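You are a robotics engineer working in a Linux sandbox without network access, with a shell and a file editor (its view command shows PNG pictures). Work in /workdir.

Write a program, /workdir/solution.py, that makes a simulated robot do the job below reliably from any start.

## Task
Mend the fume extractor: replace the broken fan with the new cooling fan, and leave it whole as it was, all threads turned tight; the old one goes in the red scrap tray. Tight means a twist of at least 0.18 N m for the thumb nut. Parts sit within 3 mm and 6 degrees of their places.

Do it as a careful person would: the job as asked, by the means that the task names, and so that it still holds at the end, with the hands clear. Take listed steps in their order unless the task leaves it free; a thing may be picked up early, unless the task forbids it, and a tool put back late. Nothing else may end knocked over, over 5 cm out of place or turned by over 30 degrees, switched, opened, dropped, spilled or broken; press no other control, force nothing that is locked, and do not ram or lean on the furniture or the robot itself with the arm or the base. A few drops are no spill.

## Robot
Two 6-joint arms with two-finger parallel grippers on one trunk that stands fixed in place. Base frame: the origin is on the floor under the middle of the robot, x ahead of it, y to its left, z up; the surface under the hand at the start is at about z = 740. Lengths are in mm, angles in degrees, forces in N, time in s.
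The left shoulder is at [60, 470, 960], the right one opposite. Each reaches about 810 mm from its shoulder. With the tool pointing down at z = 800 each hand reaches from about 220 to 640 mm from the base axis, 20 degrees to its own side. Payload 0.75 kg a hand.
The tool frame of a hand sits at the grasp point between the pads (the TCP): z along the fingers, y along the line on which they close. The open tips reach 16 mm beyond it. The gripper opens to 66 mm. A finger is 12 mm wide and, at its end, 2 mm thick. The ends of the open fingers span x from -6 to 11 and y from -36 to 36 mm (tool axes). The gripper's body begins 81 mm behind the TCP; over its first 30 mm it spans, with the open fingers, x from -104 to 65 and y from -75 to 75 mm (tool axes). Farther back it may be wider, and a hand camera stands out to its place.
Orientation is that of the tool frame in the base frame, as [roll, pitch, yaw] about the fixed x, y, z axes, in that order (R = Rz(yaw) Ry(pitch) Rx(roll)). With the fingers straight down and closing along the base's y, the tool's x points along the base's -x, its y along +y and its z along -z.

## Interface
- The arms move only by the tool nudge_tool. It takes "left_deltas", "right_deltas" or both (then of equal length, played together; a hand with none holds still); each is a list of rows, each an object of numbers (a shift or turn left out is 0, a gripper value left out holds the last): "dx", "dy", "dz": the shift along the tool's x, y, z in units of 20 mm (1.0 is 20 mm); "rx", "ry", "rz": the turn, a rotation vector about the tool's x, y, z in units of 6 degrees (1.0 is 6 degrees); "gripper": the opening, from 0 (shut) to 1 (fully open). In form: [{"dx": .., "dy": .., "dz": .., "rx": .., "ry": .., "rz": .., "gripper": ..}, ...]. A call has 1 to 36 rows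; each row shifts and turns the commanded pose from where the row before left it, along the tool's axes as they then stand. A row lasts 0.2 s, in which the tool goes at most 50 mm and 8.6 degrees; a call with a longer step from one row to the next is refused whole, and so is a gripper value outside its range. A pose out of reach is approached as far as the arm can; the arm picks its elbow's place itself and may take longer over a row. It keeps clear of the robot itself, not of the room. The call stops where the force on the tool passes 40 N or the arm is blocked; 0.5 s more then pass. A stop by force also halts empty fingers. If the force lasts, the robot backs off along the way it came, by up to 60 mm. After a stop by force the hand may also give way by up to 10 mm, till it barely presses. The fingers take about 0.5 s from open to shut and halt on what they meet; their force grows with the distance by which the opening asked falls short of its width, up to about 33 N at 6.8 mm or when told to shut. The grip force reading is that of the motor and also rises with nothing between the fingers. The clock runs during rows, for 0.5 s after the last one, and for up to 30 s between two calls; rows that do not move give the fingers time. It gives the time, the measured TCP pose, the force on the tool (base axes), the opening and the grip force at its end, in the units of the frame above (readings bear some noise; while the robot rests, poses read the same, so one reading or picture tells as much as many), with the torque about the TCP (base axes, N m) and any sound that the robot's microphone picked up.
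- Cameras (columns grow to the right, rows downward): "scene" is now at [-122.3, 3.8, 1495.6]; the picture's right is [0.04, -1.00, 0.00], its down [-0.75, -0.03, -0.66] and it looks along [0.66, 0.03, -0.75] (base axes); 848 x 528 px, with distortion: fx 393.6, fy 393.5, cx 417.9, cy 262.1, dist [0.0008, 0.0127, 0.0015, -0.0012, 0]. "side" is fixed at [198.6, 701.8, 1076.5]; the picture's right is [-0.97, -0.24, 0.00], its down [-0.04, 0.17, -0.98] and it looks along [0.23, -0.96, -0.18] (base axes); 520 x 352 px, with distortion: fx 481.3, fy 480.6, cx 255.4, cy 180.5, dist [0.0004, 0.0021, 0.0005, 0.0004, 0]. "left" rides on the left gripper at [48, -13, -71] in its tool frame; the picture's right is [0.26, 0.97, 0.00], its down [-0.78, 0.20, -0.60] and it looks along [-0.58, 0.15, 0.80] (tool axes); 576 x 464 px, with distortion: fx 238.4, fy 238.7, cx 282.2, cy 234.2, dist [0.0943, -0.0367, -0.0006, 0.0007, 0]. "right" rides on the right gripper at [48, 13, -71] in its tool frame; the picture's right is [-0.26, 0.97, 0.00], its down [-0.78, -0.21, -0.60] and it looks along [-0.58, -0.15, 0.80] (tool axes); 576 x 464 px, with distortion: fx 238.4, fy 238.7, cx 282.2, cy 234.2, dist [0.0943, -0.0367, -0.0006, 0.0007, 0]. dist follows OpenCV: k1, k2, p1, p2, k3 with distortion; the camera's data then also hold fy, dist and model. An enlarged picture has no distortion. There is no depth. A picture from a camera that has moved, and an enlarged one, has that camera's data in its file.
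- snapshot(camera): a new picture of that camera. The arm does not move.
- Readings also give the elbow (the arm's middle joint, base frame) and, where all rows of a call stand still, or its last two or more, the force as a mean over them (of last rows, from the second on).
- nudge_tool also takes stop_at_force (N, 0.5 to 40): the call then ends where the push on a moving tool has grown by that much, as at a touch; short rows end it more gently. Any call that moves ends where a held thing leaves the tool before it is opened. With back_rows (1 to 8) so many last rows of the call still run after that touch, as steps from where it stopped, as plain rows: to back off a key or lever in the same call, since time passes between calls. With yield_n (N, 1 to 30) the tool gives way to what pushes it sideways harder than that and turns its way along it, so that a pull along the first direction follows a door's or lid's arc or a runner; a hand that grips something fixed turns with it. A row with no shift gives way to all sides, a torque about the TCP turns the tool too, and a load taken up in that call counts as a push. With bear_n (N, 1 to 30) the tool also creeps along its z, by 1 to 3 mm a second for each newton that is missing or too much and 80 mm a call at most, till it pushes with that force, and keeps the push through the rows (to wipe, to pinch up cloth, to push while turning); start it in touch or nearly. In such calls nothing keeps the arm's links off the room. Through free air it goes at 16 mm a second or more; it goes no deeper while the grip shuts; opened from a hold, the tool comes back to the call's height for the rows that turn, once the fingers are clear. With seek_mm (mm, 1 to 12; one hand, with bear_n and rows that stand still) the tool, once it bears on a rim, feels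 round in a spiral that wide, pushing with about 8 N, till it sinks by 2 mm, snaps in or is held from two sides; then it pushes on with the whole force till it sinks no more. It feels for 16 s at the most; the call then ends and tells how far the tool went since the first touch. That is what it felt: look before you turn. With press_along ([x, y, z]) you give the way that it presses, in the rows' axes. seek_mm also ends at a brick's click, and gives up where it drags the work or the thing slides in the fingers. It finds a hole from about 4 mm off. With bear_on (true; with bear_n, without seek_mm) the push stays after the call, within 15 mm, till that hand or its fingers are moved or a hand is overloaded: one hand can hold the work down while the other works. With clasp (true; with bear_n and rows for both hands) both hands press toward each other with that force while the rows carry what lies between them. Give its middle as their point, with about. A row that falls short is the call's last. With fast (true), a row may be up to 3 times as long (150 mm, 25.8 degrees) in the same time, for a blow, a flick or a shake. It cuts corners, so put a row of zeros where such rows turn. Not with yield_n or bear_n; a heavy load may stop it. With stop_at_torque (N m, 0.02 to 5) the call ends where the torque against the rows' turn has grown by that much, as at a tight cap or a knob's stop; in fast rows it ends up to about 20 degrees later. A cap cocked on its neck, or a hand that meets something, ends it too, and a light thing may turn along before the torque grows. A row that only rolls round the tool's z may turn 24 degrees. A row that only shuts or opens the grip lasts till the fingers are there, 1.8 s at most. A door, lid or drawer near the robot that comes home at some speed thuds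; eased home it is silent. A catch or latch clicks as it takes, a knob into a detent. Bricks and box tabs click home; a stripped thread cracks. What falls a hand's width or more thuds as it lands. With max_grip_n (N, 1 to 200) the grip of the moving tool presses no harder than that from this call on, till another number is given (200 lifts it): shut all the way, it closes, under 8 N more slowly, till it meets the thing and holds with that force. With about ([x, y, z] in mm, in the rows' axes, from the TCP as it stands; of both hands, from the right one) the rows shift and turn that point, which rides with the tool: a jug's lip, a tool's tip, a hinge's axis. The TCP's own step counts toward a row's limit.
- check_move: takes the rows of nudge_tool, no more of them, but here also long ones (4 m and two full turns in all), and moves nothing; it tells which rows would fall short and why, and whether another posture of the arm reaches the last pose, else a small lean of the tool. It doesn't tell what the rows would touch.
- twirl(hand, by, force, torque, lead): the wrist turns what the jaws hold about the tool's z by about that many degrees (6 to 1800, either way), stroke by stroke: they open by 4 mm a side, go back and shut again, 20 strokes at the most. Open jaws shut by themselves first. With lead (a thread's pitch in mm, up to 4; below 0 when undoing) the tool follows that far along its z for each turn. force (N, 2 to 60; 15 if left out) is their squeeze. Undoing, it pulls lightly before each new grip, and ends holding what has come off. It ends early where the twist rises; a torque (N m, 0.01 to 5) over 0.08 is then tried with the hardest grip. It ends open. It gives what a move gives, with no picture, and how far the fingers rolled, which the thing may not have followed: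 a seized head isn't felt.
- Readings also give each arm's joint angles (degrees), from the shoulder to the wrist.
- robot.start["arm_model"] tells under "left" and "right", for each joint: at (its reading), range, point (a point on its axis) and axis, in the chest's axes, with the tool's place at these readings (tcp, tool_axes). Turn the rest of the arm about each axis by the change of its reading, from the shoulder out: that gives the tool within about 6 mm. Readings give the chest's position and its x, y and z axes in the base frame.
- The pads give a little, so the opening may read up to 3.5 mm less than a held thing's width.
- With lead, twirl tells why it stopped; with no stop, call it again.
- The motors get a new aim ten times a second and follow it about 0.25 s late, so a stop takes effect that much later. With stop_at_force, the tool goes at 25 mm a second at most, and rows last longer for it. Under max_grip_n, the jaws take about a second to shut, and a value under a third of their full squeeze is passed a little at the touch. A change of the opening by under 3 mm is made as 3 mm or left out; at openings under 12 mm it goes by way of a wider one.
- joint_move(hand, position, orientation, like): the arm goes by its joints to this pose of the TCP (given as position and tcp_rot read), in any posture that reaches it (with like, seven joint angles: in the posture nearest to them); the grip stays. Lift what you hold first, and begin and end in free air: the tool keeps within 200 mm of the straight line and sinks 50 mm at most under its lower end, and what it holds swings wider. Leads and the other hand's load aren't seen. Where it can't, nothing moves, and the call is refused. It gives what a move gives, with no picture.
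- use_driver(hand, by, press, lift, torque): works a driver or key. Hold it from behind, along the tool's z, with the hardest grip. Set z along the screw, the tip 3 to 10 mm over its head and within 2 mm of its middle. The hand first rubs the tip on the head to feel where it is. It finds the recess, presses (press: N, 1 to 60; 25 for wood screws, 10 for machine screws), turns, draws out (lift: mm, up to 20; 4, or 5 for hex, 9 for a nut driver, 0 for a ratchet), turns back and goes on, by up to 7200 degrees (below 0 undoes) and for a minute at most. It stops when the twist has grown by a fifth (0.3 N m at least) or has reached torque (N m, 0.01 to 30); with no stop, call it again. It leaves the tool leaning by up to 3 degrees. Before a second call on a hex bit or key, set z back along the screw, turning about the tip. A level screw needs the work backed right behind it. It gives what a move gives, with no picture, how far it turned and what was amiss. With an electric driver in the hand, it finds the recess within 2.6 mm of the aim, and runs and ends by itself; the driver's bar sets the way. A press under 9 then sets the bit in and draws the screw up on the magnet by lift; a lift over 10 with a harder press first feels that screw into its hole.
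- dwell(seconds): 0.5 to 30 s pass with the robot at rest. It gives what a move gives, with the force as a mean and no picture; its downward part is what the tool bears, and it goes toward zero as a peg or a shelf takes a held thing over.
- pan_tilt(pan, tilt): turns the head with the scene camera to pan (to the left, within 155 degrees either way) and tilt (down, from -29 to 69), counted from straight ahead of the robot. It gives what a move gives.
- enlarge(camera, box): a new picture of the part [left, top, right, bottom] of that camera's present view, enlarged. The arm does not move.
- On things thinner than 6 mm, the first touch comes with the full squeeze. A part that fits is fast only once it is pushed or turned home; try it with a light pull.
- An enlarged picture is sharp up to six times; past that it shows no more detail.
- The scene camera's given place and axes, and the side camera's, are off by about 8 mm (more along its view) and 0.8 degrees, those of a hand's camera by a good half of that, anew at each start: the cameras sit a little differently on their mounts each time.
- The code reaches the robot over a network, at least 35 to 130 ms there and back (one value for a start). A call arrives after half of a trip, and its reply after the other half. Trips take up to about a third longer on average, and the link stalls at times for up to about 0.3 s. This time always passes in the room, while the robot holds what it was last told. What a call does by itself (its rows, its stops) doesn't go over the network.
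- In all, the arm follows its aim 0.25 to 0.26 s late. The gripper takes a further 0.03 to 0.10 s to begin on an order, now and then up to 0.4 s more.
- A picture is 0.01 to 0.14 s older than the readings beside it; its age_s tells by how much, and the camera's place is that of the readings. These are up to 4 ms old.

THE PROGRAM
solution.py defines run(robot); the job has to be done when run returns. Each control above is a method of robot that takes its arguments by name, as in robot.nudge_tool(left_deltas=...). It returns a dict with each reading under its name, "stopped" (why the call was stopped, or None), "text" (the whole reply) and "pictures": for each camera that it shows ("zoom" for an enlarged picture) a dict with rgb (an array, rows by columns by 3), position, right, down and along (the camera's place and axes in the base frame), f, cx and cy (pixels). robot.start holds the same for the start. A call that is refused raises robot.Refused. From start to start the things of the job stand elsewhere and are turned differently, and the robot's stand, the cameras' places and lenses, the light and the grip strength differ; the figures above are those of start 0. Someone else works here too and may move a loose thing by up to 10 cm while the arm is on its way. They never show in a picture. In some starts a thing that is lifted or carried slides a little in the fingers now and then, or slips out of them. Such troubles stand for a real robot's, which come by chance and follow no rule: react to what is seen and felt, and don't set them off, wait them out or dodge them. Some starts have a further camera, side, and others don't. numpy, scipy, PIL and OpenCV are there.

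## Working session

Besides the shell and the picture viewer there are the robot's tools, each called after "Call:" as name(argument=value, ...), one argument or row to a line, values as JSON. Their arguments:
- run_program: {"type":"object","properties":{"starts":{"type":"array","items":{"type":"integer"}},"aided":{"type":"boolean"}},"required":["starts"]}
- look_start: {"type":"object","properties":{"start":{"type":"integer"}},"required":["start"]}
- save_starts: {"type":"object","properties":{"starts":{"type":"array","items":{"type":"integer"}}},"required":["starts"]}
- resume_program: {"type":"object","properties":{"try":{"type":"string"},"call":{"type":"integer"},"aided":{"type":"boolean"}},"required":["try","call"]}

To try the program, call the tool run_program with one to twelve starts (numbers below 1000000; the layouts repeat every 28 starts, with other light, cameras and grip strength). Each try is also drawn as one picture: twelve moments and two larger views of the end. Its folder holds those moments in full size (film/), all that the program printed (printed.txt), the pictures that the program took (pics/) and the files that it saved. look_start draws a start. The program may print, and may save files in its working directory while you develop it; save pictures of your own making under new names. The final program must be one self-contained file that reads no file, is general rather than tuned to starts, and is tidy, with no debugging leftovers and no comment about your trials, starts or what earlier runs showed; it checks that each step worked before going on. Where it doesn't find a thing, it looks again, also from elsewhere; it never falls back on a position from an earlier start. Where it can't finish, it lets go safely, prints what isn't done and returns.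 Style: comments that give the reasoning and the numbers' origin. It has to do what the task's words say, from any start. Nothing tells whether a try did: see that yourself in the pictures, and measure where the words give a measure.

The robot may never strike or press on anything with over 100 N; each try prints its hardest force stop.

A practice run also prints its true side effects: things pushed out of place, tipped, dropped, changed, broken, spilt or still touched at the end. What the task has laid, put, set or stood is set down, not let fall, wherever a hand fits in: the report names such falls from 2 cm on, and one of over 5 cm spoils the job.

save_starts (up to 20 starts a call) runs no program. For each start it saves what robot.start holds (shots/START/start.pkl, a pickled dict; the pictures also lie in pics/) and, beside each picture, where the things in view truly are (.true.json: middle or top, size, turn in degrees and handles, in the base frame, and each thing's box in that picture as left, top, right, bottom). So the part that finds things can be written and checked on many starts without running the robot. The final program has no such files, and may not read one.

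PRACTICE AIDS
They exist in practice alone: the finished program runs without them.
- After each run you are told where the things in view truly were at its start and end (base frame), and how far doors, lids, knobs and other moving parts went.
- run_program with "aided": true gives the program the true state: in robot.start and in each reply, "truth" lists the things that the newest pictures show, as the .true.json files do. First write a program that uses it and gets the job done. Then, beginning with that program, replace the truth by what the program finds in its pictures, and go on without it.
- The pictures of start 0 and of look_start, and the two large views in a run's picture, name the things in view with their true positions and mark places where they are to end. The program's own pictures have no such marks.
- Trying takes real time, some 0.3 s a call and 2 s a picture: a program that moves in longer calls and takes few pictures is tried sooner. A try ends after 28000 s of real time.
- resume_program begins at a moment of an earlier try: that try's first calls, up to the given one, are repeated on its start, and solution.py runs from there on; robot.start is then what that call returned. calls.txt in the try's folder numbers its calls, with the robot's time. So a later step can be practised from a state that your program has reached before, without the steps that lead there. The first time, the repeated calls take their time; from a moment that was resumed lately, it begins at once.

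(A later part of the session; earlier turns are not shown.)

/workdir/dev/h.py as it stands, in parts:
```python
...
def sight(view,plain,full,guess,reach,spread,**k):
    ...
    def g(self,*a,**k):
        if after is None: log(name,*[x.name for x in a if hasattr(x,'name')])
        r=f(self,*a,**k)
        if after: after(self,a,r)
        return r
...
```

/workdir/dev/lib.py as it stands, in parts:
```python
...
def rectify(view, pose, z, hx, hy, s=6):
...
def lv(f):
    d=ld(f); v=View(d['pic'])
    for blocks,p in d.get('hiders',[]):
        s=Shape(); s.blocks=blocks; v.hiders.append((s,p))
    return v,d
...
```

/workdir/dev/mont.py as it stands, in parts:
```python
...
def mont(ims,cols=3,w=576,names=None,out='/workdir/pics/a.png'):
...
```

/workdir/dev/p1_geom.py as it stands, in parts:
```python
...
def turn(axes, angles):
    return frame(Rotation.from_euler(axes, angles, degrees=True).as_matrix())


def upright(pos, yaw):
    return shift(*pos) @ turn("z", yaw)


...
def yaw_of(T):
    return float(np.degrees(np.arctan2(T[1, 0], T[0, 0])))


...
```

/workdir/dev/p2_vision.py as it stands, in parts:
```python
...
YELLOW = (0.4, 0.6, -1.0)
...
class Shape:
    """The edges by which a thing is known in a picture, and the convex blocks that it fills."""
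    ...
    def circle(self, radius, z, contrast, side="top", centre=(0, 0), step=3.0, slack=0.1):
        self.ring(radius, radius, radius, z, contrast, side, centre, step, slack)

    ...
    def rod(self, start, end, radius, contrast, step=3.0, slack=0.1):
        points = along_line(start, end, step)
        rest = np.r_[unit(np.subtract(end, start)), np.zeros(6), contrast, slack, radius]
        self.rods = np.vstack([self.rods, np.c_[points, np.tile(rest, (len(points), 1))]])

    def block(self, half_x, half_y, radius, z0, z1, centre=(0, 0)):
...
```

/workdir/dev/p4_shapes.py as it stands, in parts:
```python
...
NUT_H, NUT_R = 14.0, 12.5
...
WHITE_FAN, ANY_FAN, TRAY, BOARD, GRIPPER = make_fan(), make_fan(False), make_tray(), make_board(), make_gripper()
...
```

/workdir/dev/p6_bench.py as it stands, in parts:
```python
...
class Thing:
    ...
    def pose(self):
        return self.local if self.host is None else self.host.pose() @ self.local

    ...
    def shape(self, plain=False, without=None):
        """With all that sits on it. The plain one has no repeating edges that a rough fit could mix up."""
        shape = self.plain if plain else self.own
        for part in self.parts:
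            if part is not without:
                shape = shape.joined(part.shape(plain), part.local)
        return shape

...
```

```bash
cd /workdir/dev; tail -n +301 p8_*.py; cat h.py
```

```text
        on_stud = nut.local
        nut.put(hand, NUT_GRIP)
        try:
            hand.move(shift(z=8) @ seated, step=3, force=TOUCHING)
            bench.look(hand, bench.base)
            if (inv(bench.base.pose() @ nut_seat(side)) @ nut.pose())[2, 3] > 10:
                return True
        except Trouble as trouble:
            print(f"Taking hold of the nut anew, since {trouble}.")
        nut.put(bench.base, on_stud)
        hand.move(seated, step=3, force=TOUCHING)
        hand.play([hand.rest(), self.plan.opening(nut)])
        return False

    def unscrew(self, side):
        bench, nut, hand = self.bench, self.bench.nuts[side], self.nut_hand(side)
        if nut.host is not bench.base:
            return
        lift, spare = self.reach_nut(hand, side, -STROKE), 4
        for _ in range(20):
            hand.place(self.stroke_start(hand, nut, -STROKE), tries=2)
            aim = hand.rest()
            # A free nut rises no farther. Four strokes after it seemed nearly free it surely is.
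            spare -= lift > THREAD - 1.6
            if spare > 0:
                hand.play([aim, 0, hand.rolled(aim, -STROKE), self.plan.opening(nut), aim], max_grip_n=FIRM if lift < 0.5 else GENTLE)
                lift = self.nut_lift(hand, side)
                continue
            hand.play([aim, 0, hand.rolled(aim, -STROKE)], max_grip_n=GENTLE)
            if self.comes_off(hand, side):
                self.lift(hand, 10)
                return self.put_aside(hand)
            lift, spare = self.reach_nut(hand, side, -STROKE), 3
        raise Trouble("the nut does not come undone")

    def start_nut(self, side):
        """Set a loose nut on its stud."""
        bench, nut, base = self.bench, self.bench.nuts[side], self.bench.base
        hand, pose = self.pick(nut, Stop(nut.turns(base.pose() @ nut_seat(side)), base), lean=0)
        seat = inv(base.pose()) @ pose
        self.travel(hand, pose @ shift(z=70) @ inv(nut.local))
        bench.look(hand, base)  # from up here the camera sees the extractor's outline, not just the slots
        hand.move(base.pose() @ seat @ shift(z=26) @ inv(nut.local), step=12)
        bench.look(hand, base)
        self.land(hand, seat, STUD_TOP - DECK_Z - STACK_H, lambda: bench.look(hand, base))
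        hand.move(base.pose() @ seat @ shift(z=THREAD - 3) @ inv(nut.local), step=2.5, force=TOUCHING)
        self.release(hand, nut, base)
        nut.local = nut_seat(side, THREAD)

    def screw_on(self, side):
        nut, quick = self.bench.nuts[side], 0
        if nut.host is not self.bench.base:
            self.start_nut(side)
            quick = 5  # of the 7 strokes that it takes; a quick one on a seated nut would drag the extractor round
        hand = self.nut_hand(side)
        self.reach_nut(hand, side, STROKE)
        for stroke in range(quick + 12):
            if stroke < quick:
                quick, tight = 0 if self.spin_on(hand, nut) else quick, False
            else:
                tight = self.tighten(hand, nut)
            lift = self.nut_lift(hand, side)
            if tight and lift < 3.5:  # the camera is good to about 2 mm in height
                nut.local = nut_seat(side)
                return hand.move(shift(z=30) @ hand.pose(), step=10)
        raise Trouble("the nut does not come tight")

    def spin_on(self, hand, nut):
        """One quick, light stroke; tells whether the nut got hard to turn before its end."""
        hand.place(self.stroke_start(hand, nut, STROKE), tries=2)
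        aim = hand.rest()
        pressed = aim + hand.pushing(aim, -3 * UP)
        snug = hand.play([aim, 0, pressed, hand.rolled(pressed, STROKE)], max_grip_n=GENTLE, stop_at_torque=0.15)
        back = hand.rest()
        hand.play([back, self.plan.opening(nut), np.r_[back[:5], aim[5]]])
        return snug

    def tighten(self, hand, nut):
        """One stroke with the full grip, in steps that shrink as the twist grows; tells whether the nut is tight.

        Once it is snug the twist grows by up to 0.027 N m a degree, and at 0.45 N m the whole extractor would turn."""
        hand.place(self.stroke_start(hand, nut, STROKE) @ shift(-1), tries=2)  # nearer the middle of the pads
        first = hand.rest()
        hand.play([first, 0], max_grip_n=FIRM)
        start, turned, twists = hand.pose(), 0.0, [0.0, 0.0]
        while turned < STROKE - 10 and min(twists[-2:]) < TWIST and self.holds(hand, nut) and norm(hand.miss(start)[:2]) < 6:
            step = np.clip((0.4 - max(twists[-3:])) / 0.027, 2.0, 13.0)
            hand.play([hand.rolled(hand.aim, step)] * 2)
            turned += step
            twists.append(hand.read("torque")[2])
        tight = min(twists[-2:]) >= TWIST and self.holds(hand, nut)
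        back = hand.rest()
        hand.play([back, self.plan.opening(nut), np.r_[back[:5], first[5]]])
        return tight

    # -- the cover and the fans

    def open_cover(self):
        bench, stack = self.bench, self.bench.stack
        if stack.host is bench.base:
            self.set_down(*self.pick(stack, self.plan.free_spots(stack, stack.pose()[:3, 3])))

    def find_broken(self):
        bench, base = self.bench, self.bench.base
        for hand in bench.hands:
            self.park(hand)
        view = bench.scene_view(apply(base.pose(), [(120 * x, 70 * y, z) for x, y in SQUARE for z in (0, 100)]))
        broken = [side for side in SIDES if not bench.is_white(view, base.pose() @ fan_seat(side))]
        if len(broken) != 1:
            raise Trouble("it is not plain which fan is broken")
        self.fan_side = broken[0]
        bench.old_fan.put(base, fan_seat(self.fan_side))
        bench.kept_fan.put(base, fan_seat(-self.fan_side))

    def scrap_fan(self):
        bench = self.bench
        if bench.old_fan.host is not bench.tray:
            poses = [bench.tray.pose() @ shift(z=TRAY_FLOOR) @ turn("z", a) for a in range(0, 360, 15)]
            self.set_down(*self.pick(bench.old_fan, Stop(poses, bench.tray)), bench.tray)

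    def fit_fan(self):
        bench, base, fan = self.bench, self.bench.base, self.bench.new_fan
        hand, pose = self.pick(fan, Stop(fan.turns(base.pose() @ fan_seat(self.fan_side)), base), lean=23)
        seat = inv(base.pose()) @ pose
        # The fans stand only 1 mm apart, so it passes its neighbour's top 3 mm farther out.
        for height in (70, 30, 14):
            goal = base.pose() @ shift(3 * self.fan_side, 0, height) @ seat @ inv(fan.local)
            if height == 70:
                self.travel(hand, goal)
            else:
                hand.move(goal, step=8)
            bench.look(hand, base)
        self.land(hand, seat, 6, lambda: bench.look(hand, base))  # the pegs are 6 mm high
        hand.move(base.pose() @ seat @ shift(z=-3) @ inv(fan.local), step=2.5, force=TOUCHING)
        self.release(hand, fan, base)
        bench.measure(bench.look(hand, base, without=fan), fan, [3, 3, 4, 4, 4, 4])
        off = inv(seat) @ fan.local
        if norm(off[:3, 3]) > 2 or angle_of(off) > 4:
            raise Trouble("the new fan does not sit on its pegs")
        fan.local = seat

    def watch_cover(self):
        """The cover hides the base from its own hand's camera, so two other cameras compare them.

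        Neither tells distance well, but they look from different sides."""
        bench, base, stack = self.bench, self.bench.base, self.bench.stack
        hand, guess = stack.host, stack.pose()
        points = [apply(t.pose(), [(x * t.half[0], y * t.half[1], z) for x, y in SQUARE for z in (0, 50)]) for t in (base, stack)]
        information, pull = [], []
        for view, tilt in ((bench.scene_view(points), 0.15), (bench.other(hand).close_view(points), 3)):
            hiders = view.hiders + [(make_jaws(hand.gap()).joined(GRIPPER), inv(view.pose) @ hand.pose())]
            fit = sight(bench.masked(view, hiders, base), base.shape(True), base.shape(), base.pose(), 20, [10, 10, 10, tilt, tilt, 3])
            if fit.share > GOOD_FIT:
                view.pose = base.pose() @ inv(fit.pose) @ view.pose
                fit = sight(bench.masked(view, hiders, stack), PLAIN_STACK, STACK, guess, 8, [4, 4, 4, 3, 3, 3])
            if fit.share > GOOD_FIT:
                information.append(fit.information)
                pull.append(fit.information @ twist(inv(guess) @ fit.pose))
        if not information:
            raise Trouble("the cover can't be made out from the side")
        stiffness = np.diag(1 / np.r_[5, 5, 2, np.radians([3, 3, 3])] ** 2)
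        stack.local = stack.local @ untwist(np.linalg.solve(sum(information) + stiffness, sum(pull)))

    def close_cover(self):
        bench, base, stack = self.bench, self.bench.base, self.bench.stack
        if stack.host is base:
            return
        hand, pose = self.pick(stack, Stop([base.pose() @ STACK_SEAT], base), lean=23)
        self.travel(hand, pose @ shift(z=76) @ inv(stack.local))
        watcher, (x, y) = bench.other(hand), pose[:2, 3]
        post = self.lookout(watcher, x - 30, y * watcher.side + 270, pose) @ shift(z=20) @ turn("y", 18)
        watcher.move(watcher.drawn_in(post, SLACK), step=40)
        for _ in range(3):
            self.watch_cover()
            self.land(hand, STACK_SEAT, STUD_TOP - DECK_Z, self.watch_cover)
            # From here the studs guide it, and a correction would only jam it. Their play lets its
            # rim catch on the fans, so it first goes just past their tops.
            seated = shift(z=base.pose()[2, 3] + DECK_Z - stack.pose()[2, 3]) @ hand.pose()
            if all(self.sinks_to(hand, shift(z=height) @ seated) for height in (FAN_H - 10, -2)):
                self.release(hand, stack, base)
                stack.local = STACK_SEAT
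                return
            self.lift(hand, 68 - hand.miss(seated)[2])
        raise Trouble("the cover does not go down on the studs")

    def sinks_to(self, hand, goal):
        hand.move(goal, step=3, force=TOUCHING)
        return hand.miss(goal)[2] < 6

    # -- the whole

    def stand_back(self):
        """Leave what is gripped but not carried, note what has slipped out, and take the hands out of the way."""
        bench = self.bench
        for hand in bench.hands:
            thing = bench.load(hand)
            if thing is bench.base:
                self.release(hand, thing)
            elif thing is not None and self.holds(hand, thing):
                self.lift(hand, max(TRAVEL_Z - hand.pose()[2, 3], 0))
            elif thing is not None:
                bench.lay(thing, levelled(thing.pose(), BOARD_Z), 10)
            if bench.load(hand) is None and hand.gap() < 36:
                hand.play([hand.rest(), 38])
        for hand in sorted(bench.hands, key=lambda hand: -hand.pose()[2, 3]):
            self.park(hand)

    def empty_hands(self):
        for hand in self.bench.hands:
            if self.bench.load(hand) is not None:
                self.put_aside(hand, looking=False)
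                self.park(hand)

    def check_work(self):
        """With the hands clear, see that the parts are still where they were put."""
        bench = self.bench
        self.survey()
        for part in (bench.old_fan, bench.stack, *bench.nuts.values()):
            bench.measure(bench.scene_view(apply(part.host.pose(), part.host.shape().tops)), part, [3, 3, 3, 3, 3, 3])

    def attempt(self, step):
        """Do a step; after trouble, stand back, see where things are now and try it again."""
        for tried in range(TRIES):
            try:
                if tried:
                    self.stand_back()
                if tried and self.home is not None:
                    self.survey()
                    self.empty_hands()
                return step()
            except FAILURES as trouble:
                print(f"Try {tried + 1} failed, since {trouble}.")
        raise Trouble(f"{TRIES} tries failed")

    def give_up(self):
        for step in (self.stand_back, self.empty_hands):
            try:
                step()
            except FAILURES as trouble:
                print(f"The hands may not be clear, since {trouble}.")

    def steps(self):
        return [("find the things", self.get_ready),
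                ("bring the extractor within reach", self.make_room),
                ("take off the first nut", lambda: self.unscrew(-1)),
                ("take off the second nut", lambda: self.unscrew(1)),
                ("lift off the cover", self.open_cover),
                ("find the broken fan", self.find_broken),
                ("put the broken fan in the scrap tray", self.scrap_fan),
                ("fit the new fan", self.fit_fan),
                ("put the cover back", self.close_cover),
                ("screw on the first nut", lambda: self.screw_on(1)),
                ("screw on the second nut", lambda: self.screw_on(-1)),
                ("slide the extractor back", self.slide_home),
                ("check the work", self.check_work)]


def run(robot):
    job = Job(robot)
    steps = job.steps()
    for done, (_, step) in enumerate(steps):
        try:
            job.attempt(step)
        except Trouble:
            job.give_up()
            print("Not done: " + "; ".join(name for name, _ in steps[done:]) + ".")
            return
    print("The extractor is mended and the broken fan lies in the scrap tray.")


# ---- development harness
import pickle, json, os, traceback, sys
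np.set_printoptions(precision=1, suppress=True, linewidth=220)
def tw(T): v=twist(T); v[3:]=np.degrees(v[3:]); return v
CALLS=[0]; TRUTH={}; LOG=open('log.txt','w'); NOW=[0]; NV=[0]
def log(*a): print('[%d %.0f]'%(CALLS[0],NOW[0]),*a,file=LOG,flush=True)
_call=Link.call
def _counted(self,name,**a):
    CALLS[0]+=1
    r=_call(self,name,**a); NOW[0]=self.state['time_s']
    for t in r.get('truth',[]):
        if 'centre' in t and 'yaw' in t and not any(w in t['name'] for w in ('leaflet','cloth')): TRUTH.setdefault(CALLS[0],[]).append((t['name'].split()[-1] if 'broken' not in t['name'] else 'broken',[int(c) for c in t['centre']],t['yaw'],t['tilt']))
    if name=='nudge_tool':
        h='left' if 'left_deltas' in a else 'right'; rows=a[h+'_deltas']
        extra=[l for l in r['text'].split('\n') if l and not l.startswith(('left','right','chest','head','time','stops so far'))]; extra=[e.replace('; the commanded pose is now the measured one','') for e in extra]
        log(' ',h[0],len(rows),[round(x['gripper']*66) for x in rows if 'gripper' in x] or '',np.array(r[h+'_position']),'F',np.array(r[h+'_wrist_force']),'Tz',r[h+'_torque'][2],'gap',r[h+'_finger_gap'],'q6 %.1f'%r[h+'_joint angles'][-1] if abs(r[h+'_torque'][2])>0.12 else '',extra or '')
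        if extra and not any(w in str(extra) for w in ('torque grew','first touch','stopped in row')): print('!',CALLS[0],str(extra)[:80])
    return r
Link.call=_counted
_sight=sight
def sight(view,plain,full,guess,reach,spread,**k):
    f=_sight(view,plain,full,guess,reach,spread,**k); fr=sys._getframe(1)
    t=fr.f_locals.get('part') or (fr.f_locals.get('load') if fr.f_locals.get('load') is not None and reach==6 else fr.f_locals.get('thing'))
    if fr.f_code.co_name=='watch_cover': t=fr.f_locals['stack' if reach==8 else 'base']
    log('   fit',fr.f_code.co_name,getattr(t,'name',''),'%.2f'%f.share,f.count,tw(inv(guess)@f.pose))
    if f.share<0.7 and fr.f_code.co_name!='search' or KEEP:
        NV[0]+=1
        pickle.dump(dict(pic=dict(rgb=view.rgb,f=view.f[0],fy=view.f[1],cx=view.c[0],cy=view.c[1],dist=view.dist,position=view.pose[:3,3],right=view.pose[:3,0],down=view.pose[:3,1],along=view.pose[:3,2]),hiders=[(s.blocks,p) for s,p in view.hiders],full=full.__dict__,plain=plain.__dict__,guess=guess,pose=f.pose,reach=reach,spread=spread),open('v%04d_%d.pkl'%(CALLS[0],NV[0]),'wb'))
    return f
KEEP=False
def _wrap(cls,name,after=None):
    f=getattr(cls,name)
    def g(self,*a,**k):
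        if after is None: log(name,*[x.name for x in a if hasattr(x,'name')])
        r=f(self,*a,**k)
        if after: after(self,a,r)
        return r
    setattr(cls,name,g)
for n in ('grasp','release','set_down','land','slide','survey','tighten','spin_on','lift','stand_back'): _wrap(Job,n)
_wrap(Hand,'fix',lambda h,a,r:log('   err',h.name,np.degrees(h.error[:6]),h.error[6:]))
_wrap(Hand,'find_fingers',lambda h,a,r:log('   fingers',r,tw(h.mount)))
_wrap(Job,'nut_lift',lambda j,a,r:log('   LIFT %.1f'%r,(inv(nut_seat(a[1]))@j.bench.nuts[a[1]].local)[:2,3]))
_wrap(Planner,'choose',lambda p,a,r:log('   choose',a[0].name,r and (r[0].name,'lean %.0f'%np.degrees(np.arcsin(-r[1][2,0])),[np.r_[P[:3,3],yaw_of(P)] for P in r[2]])))
_wrap(Planner,'working_pose',lambda p,a,r:log('   working',r is not None and np.r_[r[:2,3],yaw_of(r)]))
_wrap(Hand,'seek')
_wrap(Bench,'find_load',lambda b,a,r:log('   load',tw(inv(DOWN)@a[2].local)[:3]*[-1,1,-1],'tilt %.0f'%tilt_of(a[2].local)))
SEEN={}
def _obs(b,a,r):
    if CALLS[0] in TRUTH:
        new=[t for t in TRUTH[CALLS[0]] if t[0] not in ('board',) and t not in SEEN.get(t[0],[])]
        for n in set(t[0] for t in new): SEEN[n]=[t for t in TRUTH[CALLS[0]] if t[0]==n]
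        if new: log('   T',' '.join('%s%s/%g/%g'%(t[0],str(t[1]).replace(' ',''),t[2],t[3]) for t in new))
_wrap(Bench,'look',_obs); _wrap(Job,'watch_cover',lambda j,a,r:(log('   rel',tw(inv(j.bench.base.pose()@STACK_SEAT)@j.bench.stack.pose())),_obs(j,a,r)))
def state(job): return ' '.join('%s%s'%(t.name.split()[0],np.r_[t.pose()[:3,3],yaw_of(t.pose())].round().astype(int)) for t in job.bench.things if t.local is not None)
def save(job,k):
    b=job.bench; b.link.call('dwell',seconds=0.5); idx=lambda h:None if h is None else ('h',b.hands.index(h)) if isinstance(h,Hand) else ('t',b.things.index(h))
    o=b.overview
    pickle.dump(dict(k=k,calls=CALLS[0],pictures={n:dict(p,rgb=np.asarray(p['rgb'])//255) for n,p in START[0]['pictures'].items() if n in ('left','right')},start={n:v for n,v in START[0].items() if n!='pictures'},hands=[{n:v for n,v in h.__dict__.items() if n not in('link','chain','camera')} for h in b.hands],things=[(idx(t.host),t.local,t.doubt) for t in b.things],board=b.board,overview=o.__dict__,job={n:v for n,v in job.__dict__.items() if n not in('bench','plan')}),open('ck%d.pk'%k,'wb'))
START=[None]
def load_job(robot,path):
    d=pickle.load(open('/workdir/runs/'+path,'rb')); 
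    class R: start=dict(d['start'],pictures=d.get('pictures') or pickle.load(open('/workdir/shots/%s/start.pkl'%path.split('/')[0].split('start')[1],'rb'))['pictures'])
    START[0]=R.start; job=Job(R); b=job.bench; b.link.robot=robot; b.link.state=robot.start; CALLS[0]=d['calls']
    for h,v in zip(b.hands,d['hands']): h.__dict__.update(v)
    for t,(i,local,doubt) in zip(b.things,d['things']): t.put(None if i is None else (b.hands if i[0]=='h' else b.things)[i[1]],local); t.doubt=doubt
    b.board=d['board']; b.overview=View.__new__(View); b.overview.__dict__.update(d['overview']); job.__dict__.update(d['job'])
    return job,d['k']
def run_steps(robot,path=None,last=99):
    if path: job,first=load_job(robot,path)
    else: job,first=Job(robot),0; START[0]=robot.start
    for k,(name,step) in list(enumerate(job.steps()))[first:last]:
        log('STEP',k,name)
        def logged():
            try: return step()
            except Exception: log(traceback.format_exc()); print('(%d)'%CALLS[0],end=' '); raise
        try: job.attempt(logged)
        except Exception as e:
            print('FAILED',k,name,CALLS[0],repr(e)); log(traceback.format_exc()); print(state(job)); job.give_up(); return job
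        save(job,k+1); log('DONE',state(job)); log('CK %d@%d'%(k+1,CALLS[0]))
    print('all done',CALLS[0]); return job
```

```bash
cd /workdir/dev; cat x2.txt; ls ../runs/044_start31/; grep -E ' T ' ../runs/044_start31/log.txt | cut -c1-200 | tail -30; cat mont.py; cat lib.py; cat off.py; cat sv.py
```

```text
def shot(job,hand,thing,name):
    v=hand.close_view(apply(shift(*thing.pose()[:3,3]),[(x*45,y*45,z) for x,y in SQUARE for z in (-30,45)]))
    pickle.dump(dict(pic=dict(rgb=v.rgb,f=v.f[0],fy=v.f[1],cx=v.c[0],cy=v.c[1],dist=v.dist,position=v.pose[:3,3],right=v.pose[:3,0],down=v.pose[:3,1],along=v.pose[:3,2]),hiders=[(s.blocks,p) for s,p in v.hiders],guess=thing.pose(),truth=TRUTH.get(CALLS[0])),open(name+'.pkl','wb')); _obs(0,0,0)
def run(robot):
    job,k=load_job(robot,'041_start31/ck6.pk'); b=job.bench; P=job.plan
    job.set_down(*job.pick(b.old_fan,P.free_spots(b.old_fan,b.old_fan.pose()[:3,3])))
    look=b.look
    for name,t in (('nut',b.nuts[-1]),('new',b.new_fan),('old',b.old_fan)):
      try:
        b.look=look; t.fallen=False
        h,g,ps=P.fetch(t,P.grips(t),Stop([t.pose()])); job.travel(h,shift(z=50)@ps[0]@g,62); b.look(h,t); shot(job,h,t,name+'0')
        b.look=lambda *a,**k:None; t.fallen=True; t.local=t.local@t.tipped(180); t.tip=180
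        for n in (1,2):
            h,pose=job.pick(t,P.righted(t),40); job.set_down(h,pose,looking=False)
            p=t.pose(); a=np.degrees(np.arctan2(-p[2,0],p[2,2])); t.tip=90 if abs(a)>80 else 0; y=p[:3,1]*np.sign(a)
            t.local=upright((*apply(p,t.height/2*UP)[:2],BOARD_Z),np.degrees(np.arctan2(-y[0],y[1])))@t.tipped(t.tip)
            x,y=t.pose()[:2,3]
            for m,(dx,dy) in enumerate(((70,30),(-10,90))):
                job.travel(h,job.lookout(h,x-dx,y*h.side+dy,t.pose()),66); shot(job,h,t,name+'%d%d'%(n,m))
      except Trouble as e: print(name,e); b.look=look; job.stand_back()
    job.stand_back(); b.scene_view(b.board_points(50,20))
calls.txt
film
film.png
log.txt
new0.pkl
new10.pkl
new11.pkl
new20.pkl
new21.pkl
nut0.pkl
nut10.pkl
nut11.pkl
nut20.pkl
nut21.pkl
old0.pkl
old10.pkl
old11.pkl
old20.pkl
old21.pkl
pics
printed.txt
solution.py
[151 324]    T base[342,14,797]/-73/0 fan[334,38,798]/-73/0 fan[512,-102,758]/-176/0 shroud[470,126,760]/-61/0 filter[470,126,778]/-61/0 grille[470,126,790]/-61/0 nut[310,210,755]/139/0 nut[423,-156,7
[158 332]    T broken[350,-9,817]/-73/0
[161 339]    T broken[460,-234,784]/-151/1
[166 345]    T broken[461,-234,758]/-151/0
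[196 420]    T nut[423,-160,760]/-152/90 tray[324,-257,763]/77/0
[212 453]    T nut[431,-146,755]/-174/180
[245 524]    T fan[527,-146,773]/113/90
[275 582]    T fan[507,-103,758]/149/180
[307 646]    T broken[466,-240,773]/-43/90
[323 680]    T broken[480,-243,758]/149/180
import sys,pickle,cv2,numpy as np,os
def load(f):
    if f.endswith('.pkl'): return pickle.load(open(f,'rb'))['pic']['rgb'][:,:,::-1].copy()
    return cv2.imread(f)
def mont(ims,cols=3,w=576,names=None,out='/workdir/pics/a.png'):
    o=[]
    for i,im in enumerate(ims):
        s=w/im.shape[1]; im=cv2.resize(im,None,fx=s,fy=s,interpolation=cv2.INTER_AREA if s<1 else cv2.INTER_CUBIC)
        if names: cv2.putText(im,names[i],(4,16),0,0.55,(0,255,255),1)
        o.append(im)
    h=max(i.shape[0] for i in o)
    o=[np.pad(i,((0,h-i.shape[0]),(0,max(0,w-i.shape[1])),(0,0)))[:,:w] for i in o]
    while len(o)%cols: o.append(o[0]*0)
    cv2.imwrite(out,np.vstack([np.hstack(o[r:r+cols]) for r in range(0,len(o),cols)]))
if __name__=='__main__':
    cols=int(sys.argv[1]); w=int(sys.argv[2]); fs=sys.argv[3:]
    mont([load(f) for f in fs],cols,w,[os.path.basename(f) for f in fs])
import glob,pickle,sys,json
from scipy.spatial import ConvexHull
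for f in sorted(glob.glob('/workdir/dev/p[0-9]_*.py')): exec(compile(open(f).read(),f,'exec'))
np.set_printoptions(precision=2, suppress=True, linewidth=200)
sys.path.insert(0,'/workdir/dev')
from mont import mont
def ld(f): return pickle.load(open(glob.glob(f)[0],'rb'))
def draw(view, items, zoom=1, crop=True):
    im=cv2.resize(view.rgb[:,:,::-1],None,fx=zoom,fy=zoom,interpolation=cv2.INTER_CUBIC).copy()
    allp=[]
    for shape,pose in items:
        pts,pix,nrm,con,sl=visible_edges(view,shape,inv(view.pose)@pose)
        if len(pts)==0: continue
        off,st=edge_candidates(view,pix,nrm,con,3)
        ok=np.any((st>0)&(np.abs(off)<3*np.hypot(.35,sl*view.f[0]/np.median(pts[:,2]))[:,None]),1)
        for p,o in zip(pix,ok):
            q=((p+.5)*zoom-.5)
            cv2.circle(im,tuple(np.round(q*16).astype(int)),20,(0,255,0) if o else (255,0,255),-1,cv2.LINE_AA,4)
        allp.append(pix*zoom)
    if crop and allp:
        p=np.vstack(allp); a=np.maximum(p.min(0)-30,0).astype(int); b=(p.max(0)+30).astype(int)
        im=im[a[1]:b[1],a[0]:b[0]]
    return im
def rectify(view, pose, z, hx, hy, s=6):
    x,y=np.meshgrid(np.arange(-hx*s,hx*s+1)/s,-np.arange(-hy*s,hy*s+1)/s)
    P=apply(pose,np.stack([x,y,np.full(x.shape,z)],-1))
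    im=cv2.remap(view.rgb,view.project(P).astype(np.float32),None,cv2.INTER_CUBIC)[:,:,::-1].copy()
    for k in range(-(hx//10)*10,hx+1,10):
        cv2.line(im,((k+hx)*s,0),((k+hx)*s,8),(0,255,255),1); cv2.putText(im,str(k),((k+hx)*s-8,20),0,.35,(0,255,255),1)
    for k in range(-(hy//10)*10,hy+1,10):
        cv2.line(im,(0,(hy-k)*s),(8,(hy-k)*s),(0,255,255),1); cv2.putText(im,str(k),(10,(hy-k)*s+4),0,.35,(0,255,255),1)
    return im
def tcp(r,h): return shift(*r[h+'_position'])@turn('xyz',r[h+'_tcp_rot'])
def tw(T): v=twist(T); v[3:]=np.degrees(v[3:]); return v
def lv(f):
    d=ld(f); v=View(d['pic'])
    for blocks,p in d.get('hiders',[]):
        s=Shape(); s.blocks=blocks; v.hiders.append((s,p))
    return v,d
def last(): return sorted(glob.glob('/workdir/runs/*'))[-1]
# offline: load a checkpoint without a robot
import glob,os
os.chdir('/tmp')
exec(''.join(open(f).read() for f in sorted(glob.glob('/workdir/dev/p[0-9]_*.py')))+open('/workdir/dev/h.py').read())
class NoRobot: start=None
def ck(path):
    job,k=load_job(NoRobot,path); d=pickle.load(open('/workdir/runs/'+path,'rb')); job.bench.link.state=d['start']; return job
import sys; sys.path.insert(0,'/workdir/dev')
from lib import *
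def shp(d): s=Shape(); s.__dict__.update(d); return s
if __name__=='__main__':
    ims=[];names=[]
    for f in sys.argv[2:]:
        v,d=lv(f); ims.append(draw(v,[(shp(d['full']),d['pose'])],zoom=2,crop=sys.argv[1]=='c')); names.append(f.split('/')[-1])
    mont(ims,min(3,len(ims)),min(1000,1900//min(3,len(ims))),names)
```

```bash
cd /workdir/runs/044_start31; python3 /workdir/dev/mont.py 5 380 nut0.pkl nut10.pkl nut11.pkl nut20.pkl nut21.pkl new0.pkl new10.pkl new11.pkl new20.pkl new21.pkl old0.pkl old10.pkl old11.pkl old20.pkl old21.pkl
```

```text
(no output)
```

View /workdir/pics/a.png

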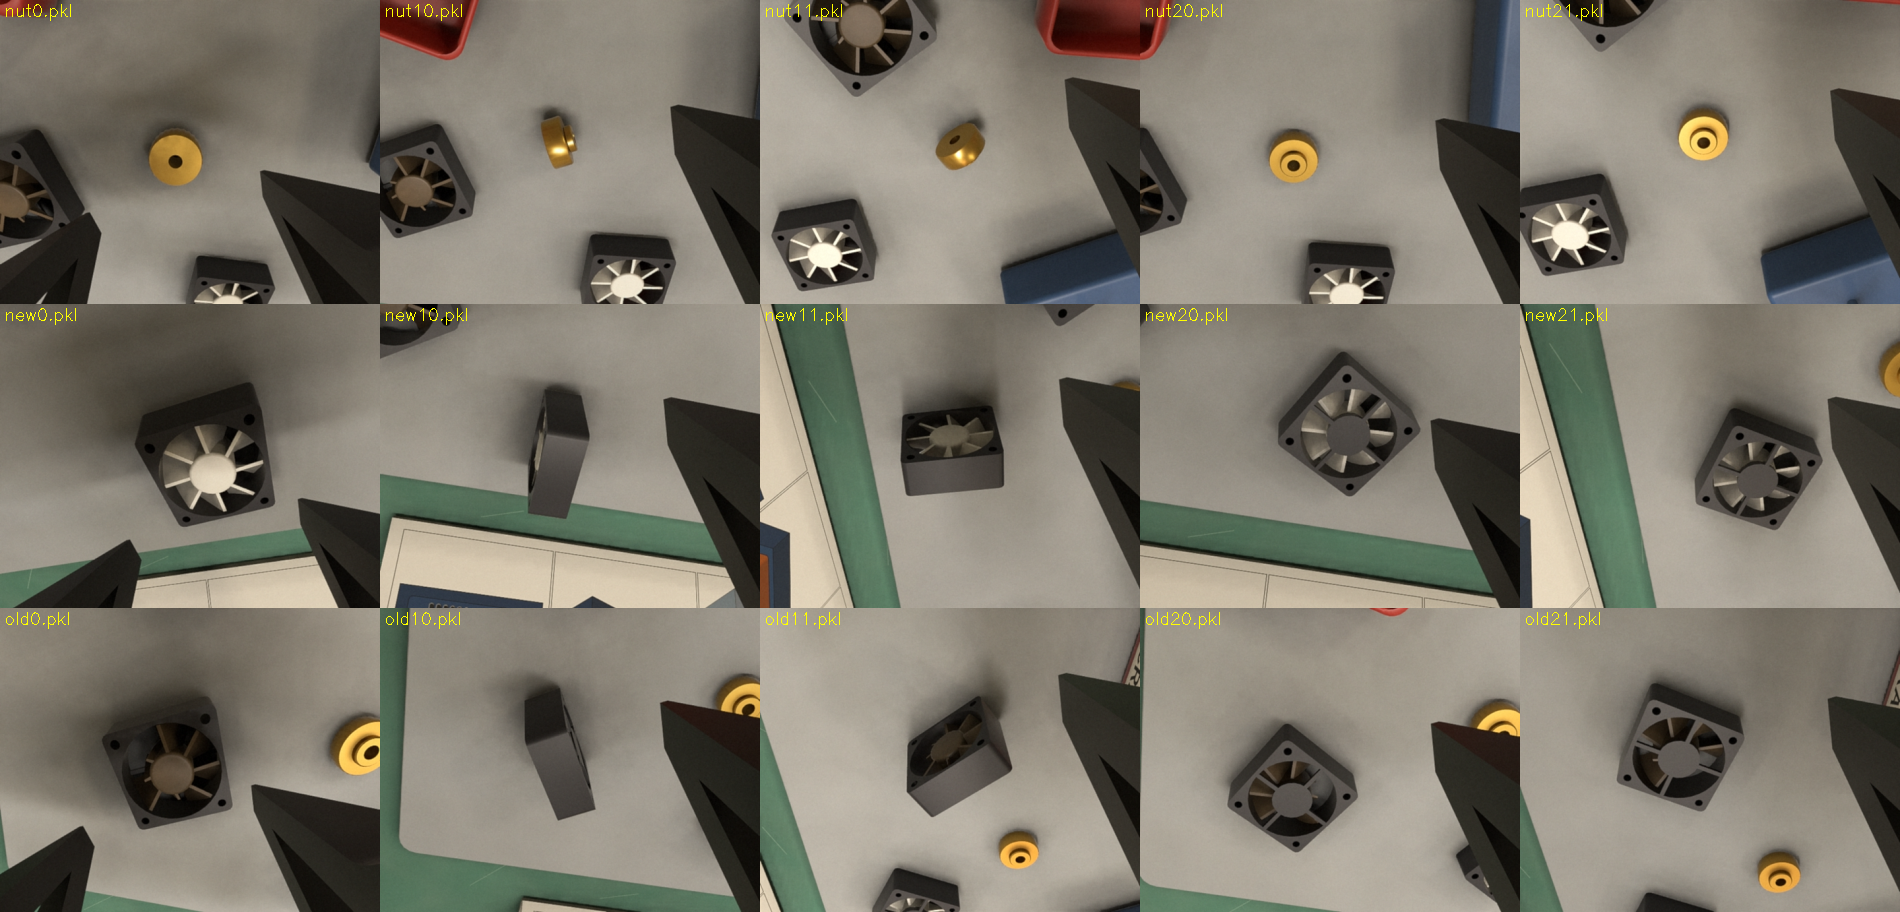

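```bash
cd /workdir/dev; cat > t25.py <<'E'
from lib import *
R='/workdir/runs/044_start31/'
ims=[]
# nut inverted: fit with only the outer circle + hole
def nut_model(zb=4,rb=6.5):
    s=Shape(); s.circle(NUT_R,NUT_H-zb,YELLOW,step=2); s.rod((0,0,0),(0,0,NUT_H-zb),NUT_R,YELLOW,2,.25); s.block(12.3,12.3,12.3,0,NUT_H-zb); return s
for n in ('nut20','nut21'):
    v,d=lv(R+n+'.pkl'); g=upright((431,-146,748),0)
    f=sight(v,nut_model(),nut_model(),g,25,[10,10,1,1,1,0]); print(n,f.share,f.pose[:3,3])
    ims+= [rectify(v,f.pose,10,20,20,9),rectify(v,f.pose,14,20,20,9)]
for n,c,y in (('new20',(507,-103),149),('old21',(480,-243),149)):
    v,d=lv(R+n+'.pkl'); g=upright((*c,748),y)
    best=max((sight(v,ANY_FAN,ANY_FAN,g@turn('z',a),25,[10,10,1,1,1,10]) for a in (0,30,60)),key=lambda f:f.share); print(n,best.share,best.pose[:3,3],yaw_of(best.pose))
    ims+=[rectify(v,best.pose,20,30,30,6)]
v,d=lv(R+'nut10.pkl'); h,w=v.rgb.shape[:2]; ims.append(v.rgb[int(h*.3):int(h*.62),int(w*.33):int(w*.6),::-1])
v,d=lv(R+'nut11.pkl'); ims.append(v.rgb[int(h*.3):int(h*.62),int(w*.4):int(w*.67),::-1])
mont(ims,4,460)
E
python3 t25.py
```

```text
nut20 0.76 [ 427.22 -146.06  746.09]
nut21 0.74 [ 424.97 -145.45  747.38]
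new20 0.93 [ 500.76 -105.96  748.41] 149.07881348509636
old21 0.95 [ 473.32 -247.6   748.23] 148.30107286059425
```

View /workdir/pics/a.png

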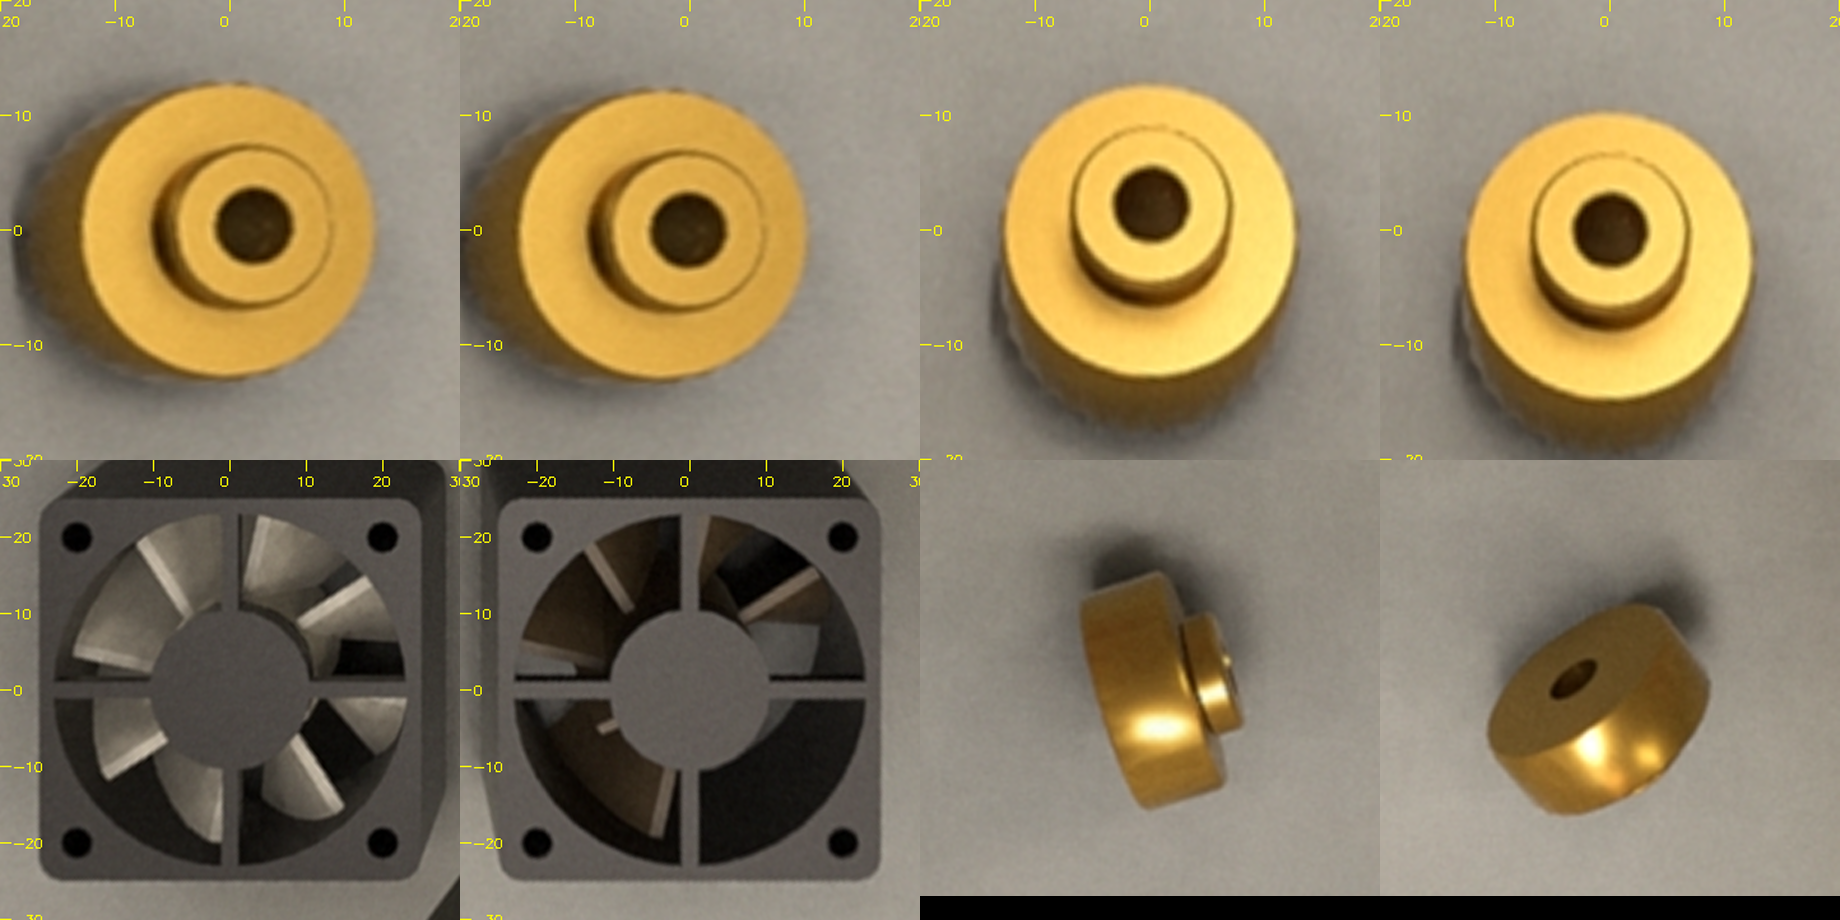

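```bash
cd /workdir/runs; grep -h '^!' */printed.txt | sed 's/^! [0-9]* //' | cut -c1-70 | sort | uniq -c | sort -rn | head; for d in $(grep -l -E "left the|slid|slipp" */log.txt); do echo == $d; grep -n -E -B3 "left the|slipp" $d | grep -v fit | cut -c1-190 | head -12; done 2>/dev/null | head -120
```

```text
== 026_start20/log.txt
== 026_start7/log.txt
== 027_start12/log.txt
== 027_start20/log.txt
== 027_start7/log.txt
== 028_start12/log.txt
== 028_start20/log.txt
== 028_start7/log.txt
== 031_start0/log.txt
532-[270 541]    LIFT -0.1
533-[271 542]   l 2  [344.6 134.7 856.3] F [-0.2  1.1  1. ] Tz -0.02 gap 38.5  
534-[272 543]   l 2  [344.3 133.9 856.3] F [-0.4 -0.4 -0.7] Tz -0.01 gap 38.5  
535:[273 553]   l 33 [0] [361.2 144.6 858.5] F [0.7 0.1 0.6] Tz 0.02 gap 0.0  ['stopped in row 28 (left hand): the held thing left the tool; the commanded pose is now the measured one']
--
552-[282 570]    LIFT -0.4
553-[283 572]   l 4  [348.2 132.9 858.8] F [ 0.8 -0.3  1.9] Tz 0.06 gap 38.0  
554-[284 573]   l 2  [347.8 133.4 857.2] F [-2.   4.1  1.4] Tz 0.04 gap 38.0  
555:[285 579]   l 33 [0] [353.2 130.8 861.7] F [ 5.1 -4.3 -0.9] Tz 0.05 gap 0.0  ['stopped in row 16 (left hand): the held thing left the tool; the commanded pose is now the measured one']
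--
572-[294 594]    LIFT -0.4
573-[295 596]   l 4  [347.1 133.  856.4] F [ 0.4 -0.2  2. ] Tz 0.0 gap 38.0  
== 031_start1/log.txt
210-[106 230]    LIFT 3.4
211-[107 231]   l 2  [396.5  19.  865.6] F [-2.9  5.  -1.7] Tz -0.02 gap 38.2  
212:[108 235]   l 29 [0, 38] [407.3  27.1 866.8] F [ 0.1 -0.2  0.1] Tz 0.01 gap 0.0  ['stopped in row 7 (left hand): the held thing left the tool; the commanded pose is now the measured one'
--
717-[376 700]    LIFT 3.1
718-[377 701]   l 2  [399.3  19.6 863.6] F [ 1.3 -2.  -1.4] Tz -0.02 gap 38.5  ['stops so far: 2, the hardest at 40 N']
719-[378 702]   l 2  [400.9  19.8 864.6] F [-6.1  8.2 -0.8] Tz 0.0 gap 38.5  ['stops so far: 2, the hardest at 40 N']
720:[379 707]   l 16 [0] [400.9  20.5 865.1] F [-1.   2.3 -0.6] Tz -0.04 gap 3.8  ['stops so far: 2, the hardest at 40 N', 'stopped in row 12 (left hand): the held thing left the tool; the c
--
746-[393 735]    LIFT 2.5
747-[394 736]   l 2  [398.4  21.2 858.5] F [ 4.2 -5.6 -1.2] Tz 0.0 gap 38.0  ['stops so far: 2, the hardest at 40 N']
748-[395 737]   l 2  [400.   19.3 863.8] F [-2.5  2.6 -2.3] Tz 0.01 gap 38.0  ['stops so far: 2, the hardest at 40 N']
== 031_start12/log.txt
552-[280 558]    LIFT 0.2
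553-[281 559]   l 2  [341.1  78.9 858.3] F [ 0.8 -1.5 -3.1] Tz 0.03 gap 38.5  
554-[282 560]   l 2  [337.4  82.4 853.5] F [ 1.1 -0.9  1.6] Tz -0.02 gap 38.5  
555:[283 568]   l 33 [0] [353.6  90.5 855.6] F [0.7 1.8 0.9] Tz -0.01 gap 0.0  ['stopped in row 31 (left hand): the held thing left the tool; the commanded pose is now the measured one']
== 031_start7/log.txt
== 036_start0/log.txt
== 036_start1/log.txt
== 036_start2/log.txt
== 036_start20/log.txt
== 036_start3/log.txt
794-[410 720] spin_on right thumb nut
795-[411 722]   r 2  [372.7 -50.4 860.2] F [-3.4 -3.6 -1.7] Tz 0.02 gap 37.6  
796-[412 723]   r 2  [373.5 -49.4 860. ] F [-5.4 -6.  -0.7] Tz 0.0 gap 37.6  
797:[413 726]   r 16 [0] [385.7 -61.3 859.6] F [ 2.9  0.8 -0.7] Tz 0.0 gap 0.0  ['stopped in row 6 (right hand): the held thing left the tool']
--
812-[421 742]    LIFT 1.8
813-[421 742] spin_on right thumb nut
814-[422 744]   r 4  [373.1 -50.7 860. ] F [0.3 1.4 1.8] Tz 0.04 gap 38.0  
815:[423 747]   r 16 [0] [382.7 -62.8 860.1] F [-2.6 -4.3 -0.9] Tz 0.01 gap 11.9  ['stopped in row 8 (right hand): the held thing left the tool']
== 036_start7/log.txt
900-[508 802] spin_on right thumb nut
901-[509 803]   r 2  [369.4 -72.5 856.4] F [ 0.2  0.  -3.7] Tz 0.03 gap 38.3  
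902-[510 804]   r 2  [367.4 -71.9 857.5] F [ 0.8  2.2 -2.1] Tz 0.01 gap 38.3  
903:[511 808]   r 16 [0] [377.1 -83.2 862.3] F [-0.7 -0.7  1.5] Tz 0.0 gap 0.0  ['stopped in row 10 (right hand): the held thing left the tool']
--
919-[519 821] spin_on right thumb nut
920-[520 823]   r 4  [376.9 -67.6 856.8] F [1.2 2.3 2.8] Tz -0.03 gap 38.1  
921-[521 824]   r 2  [376.  -67.7 854.5] F [-2.1 -2.   1.2] Tz 0.05 gap 38.1  
922:[522 828]   r 16 [0] [384.2 -79.1 852.9] F [-1.1 -0.1  1.5] Tz -0.01 gap 0.0  ['stopped in row 9 (right hand): the held thing left the tool']
--
938-[530 842] spin_on right thumb nut
939-[531 843]   r 4  [391.3 -61.5 858.2] F [0.7 1.6 3.5] Tz 0.0 gap 38.1  
== 037_start10/log.txt
== 037_start11/log.txt
== 037_start13/log.txt
== 037_start14/log.txt
== 037_start15/log.txt
== 037_start16/log.txt
== 037_start4/log.txt
== 037_start5/log.txt
== 037_start6/log.txt
== 037_start7/log.txt
== 037_start8/log.txt
== 037_start9/log.txt
== 039_start14/log.txt
== 039_start17/log.txt
== 039_start18/log.txt
850-[470 704]   r 5  [ 460.6 -110.4  784. ] F [-0.3 -0.2 -5. ] Tz 0.04 gap 24.8  
852-[471 704]    T nut[459,-108,770]/-10/2
853:[472 706]   r 14  [ 462.9 -109.1  891.2] F [2.3 1.9 0.7] Tz 0.03 gap 0.0  ['stopped in row 6 (right hand): the held thing left the tool']
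== 039_start19/log.txt
851-[479 706]   r 6  [ 418.6 -130.6  783.1] F [ 0.6  0.8 -3.9] Tz 0.04 gap 24.4  
853-[480 706]    T nut[416,-135,772]/-22/0
854:[481 709]   r 14  [ 382.6 -112.9  904.8] F [-3.5 -4.6 -1.6] Tz -0.01 gap 0.0  ['heard: thud', 'stopped in row 9 (right hand): the held thing left the tool']
== 039_start21/log.txt
== 039_start22/log.txt
== 039_start23/log.txt
635-[337 541]   l 4  [469.4 116.3 771.4] F [-3.7  3.3  1.4] Tz 0.03 gap 38.2  
636-[338 542]   l 2 [0] [469.9 116.8 771.3] F [ 2.2 -0.5  0.4] Tz 0.0 gap 24.1  
637-[338 542] lift left
638:[339 544]   l 5  [471.6 115.7 789.6] F [ 1.9 -1.4  0.3] Tz -0.01 gap 0.0  ['stopped in row 5 (left hand): the held thing left the tool']
== 039_start24/log.txt
== 039_start25/log.txt
== 039_start26/log.txt
== 039_start27/log.txt
== 039_start34/log.txt
== 040_start14/log.txt
== 040_start18/log.txt
== 040_start19/log.txt
871-[469 733] spin_on right thumb nut
872-[470 734]   r 2  [321.6 -87.3 864.5] F [0.6 2.  2.4] Tz -0.05 gap 38.1  
873-[471 735]   r 2  [323.  -88.4 863.6] F [2.5 2.  2.3] Tz -0.03 gap 38.1  
874:[472 740]   r 16 [0] [321.4 -86.6 865.2] F [-1.4 -1.3  1.1] Tz -0.02 gap 0.7  ['stopped in row 16 (right hand): the held thing left the tool']
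== 040_start21/log.txt
== 040_start23/log.txt
== 040_start28/log.txt
== 040_start29/log.txt
== 040_start30/log.txt
== 040_start49/log.txt
== 041_start14/log.txt
== 041_start18/log.txt
== 041_start19/log.txt
436-[217 403]    load [ 1.2 -0.2 20.3] tilt 0
437-[217 403]    T shroud[459,120,771]/-90/0 filter[459,120,789]/-90/0 grille[460,120,801]/-90/0
438:[218 405]   l 19  [455.5 111.3 851.3] F [ 0.6  0.3 -0.4] Tz -0.01 gap 0.0  ['stopped in row 5 (left hand): the held thing left the tool']
```

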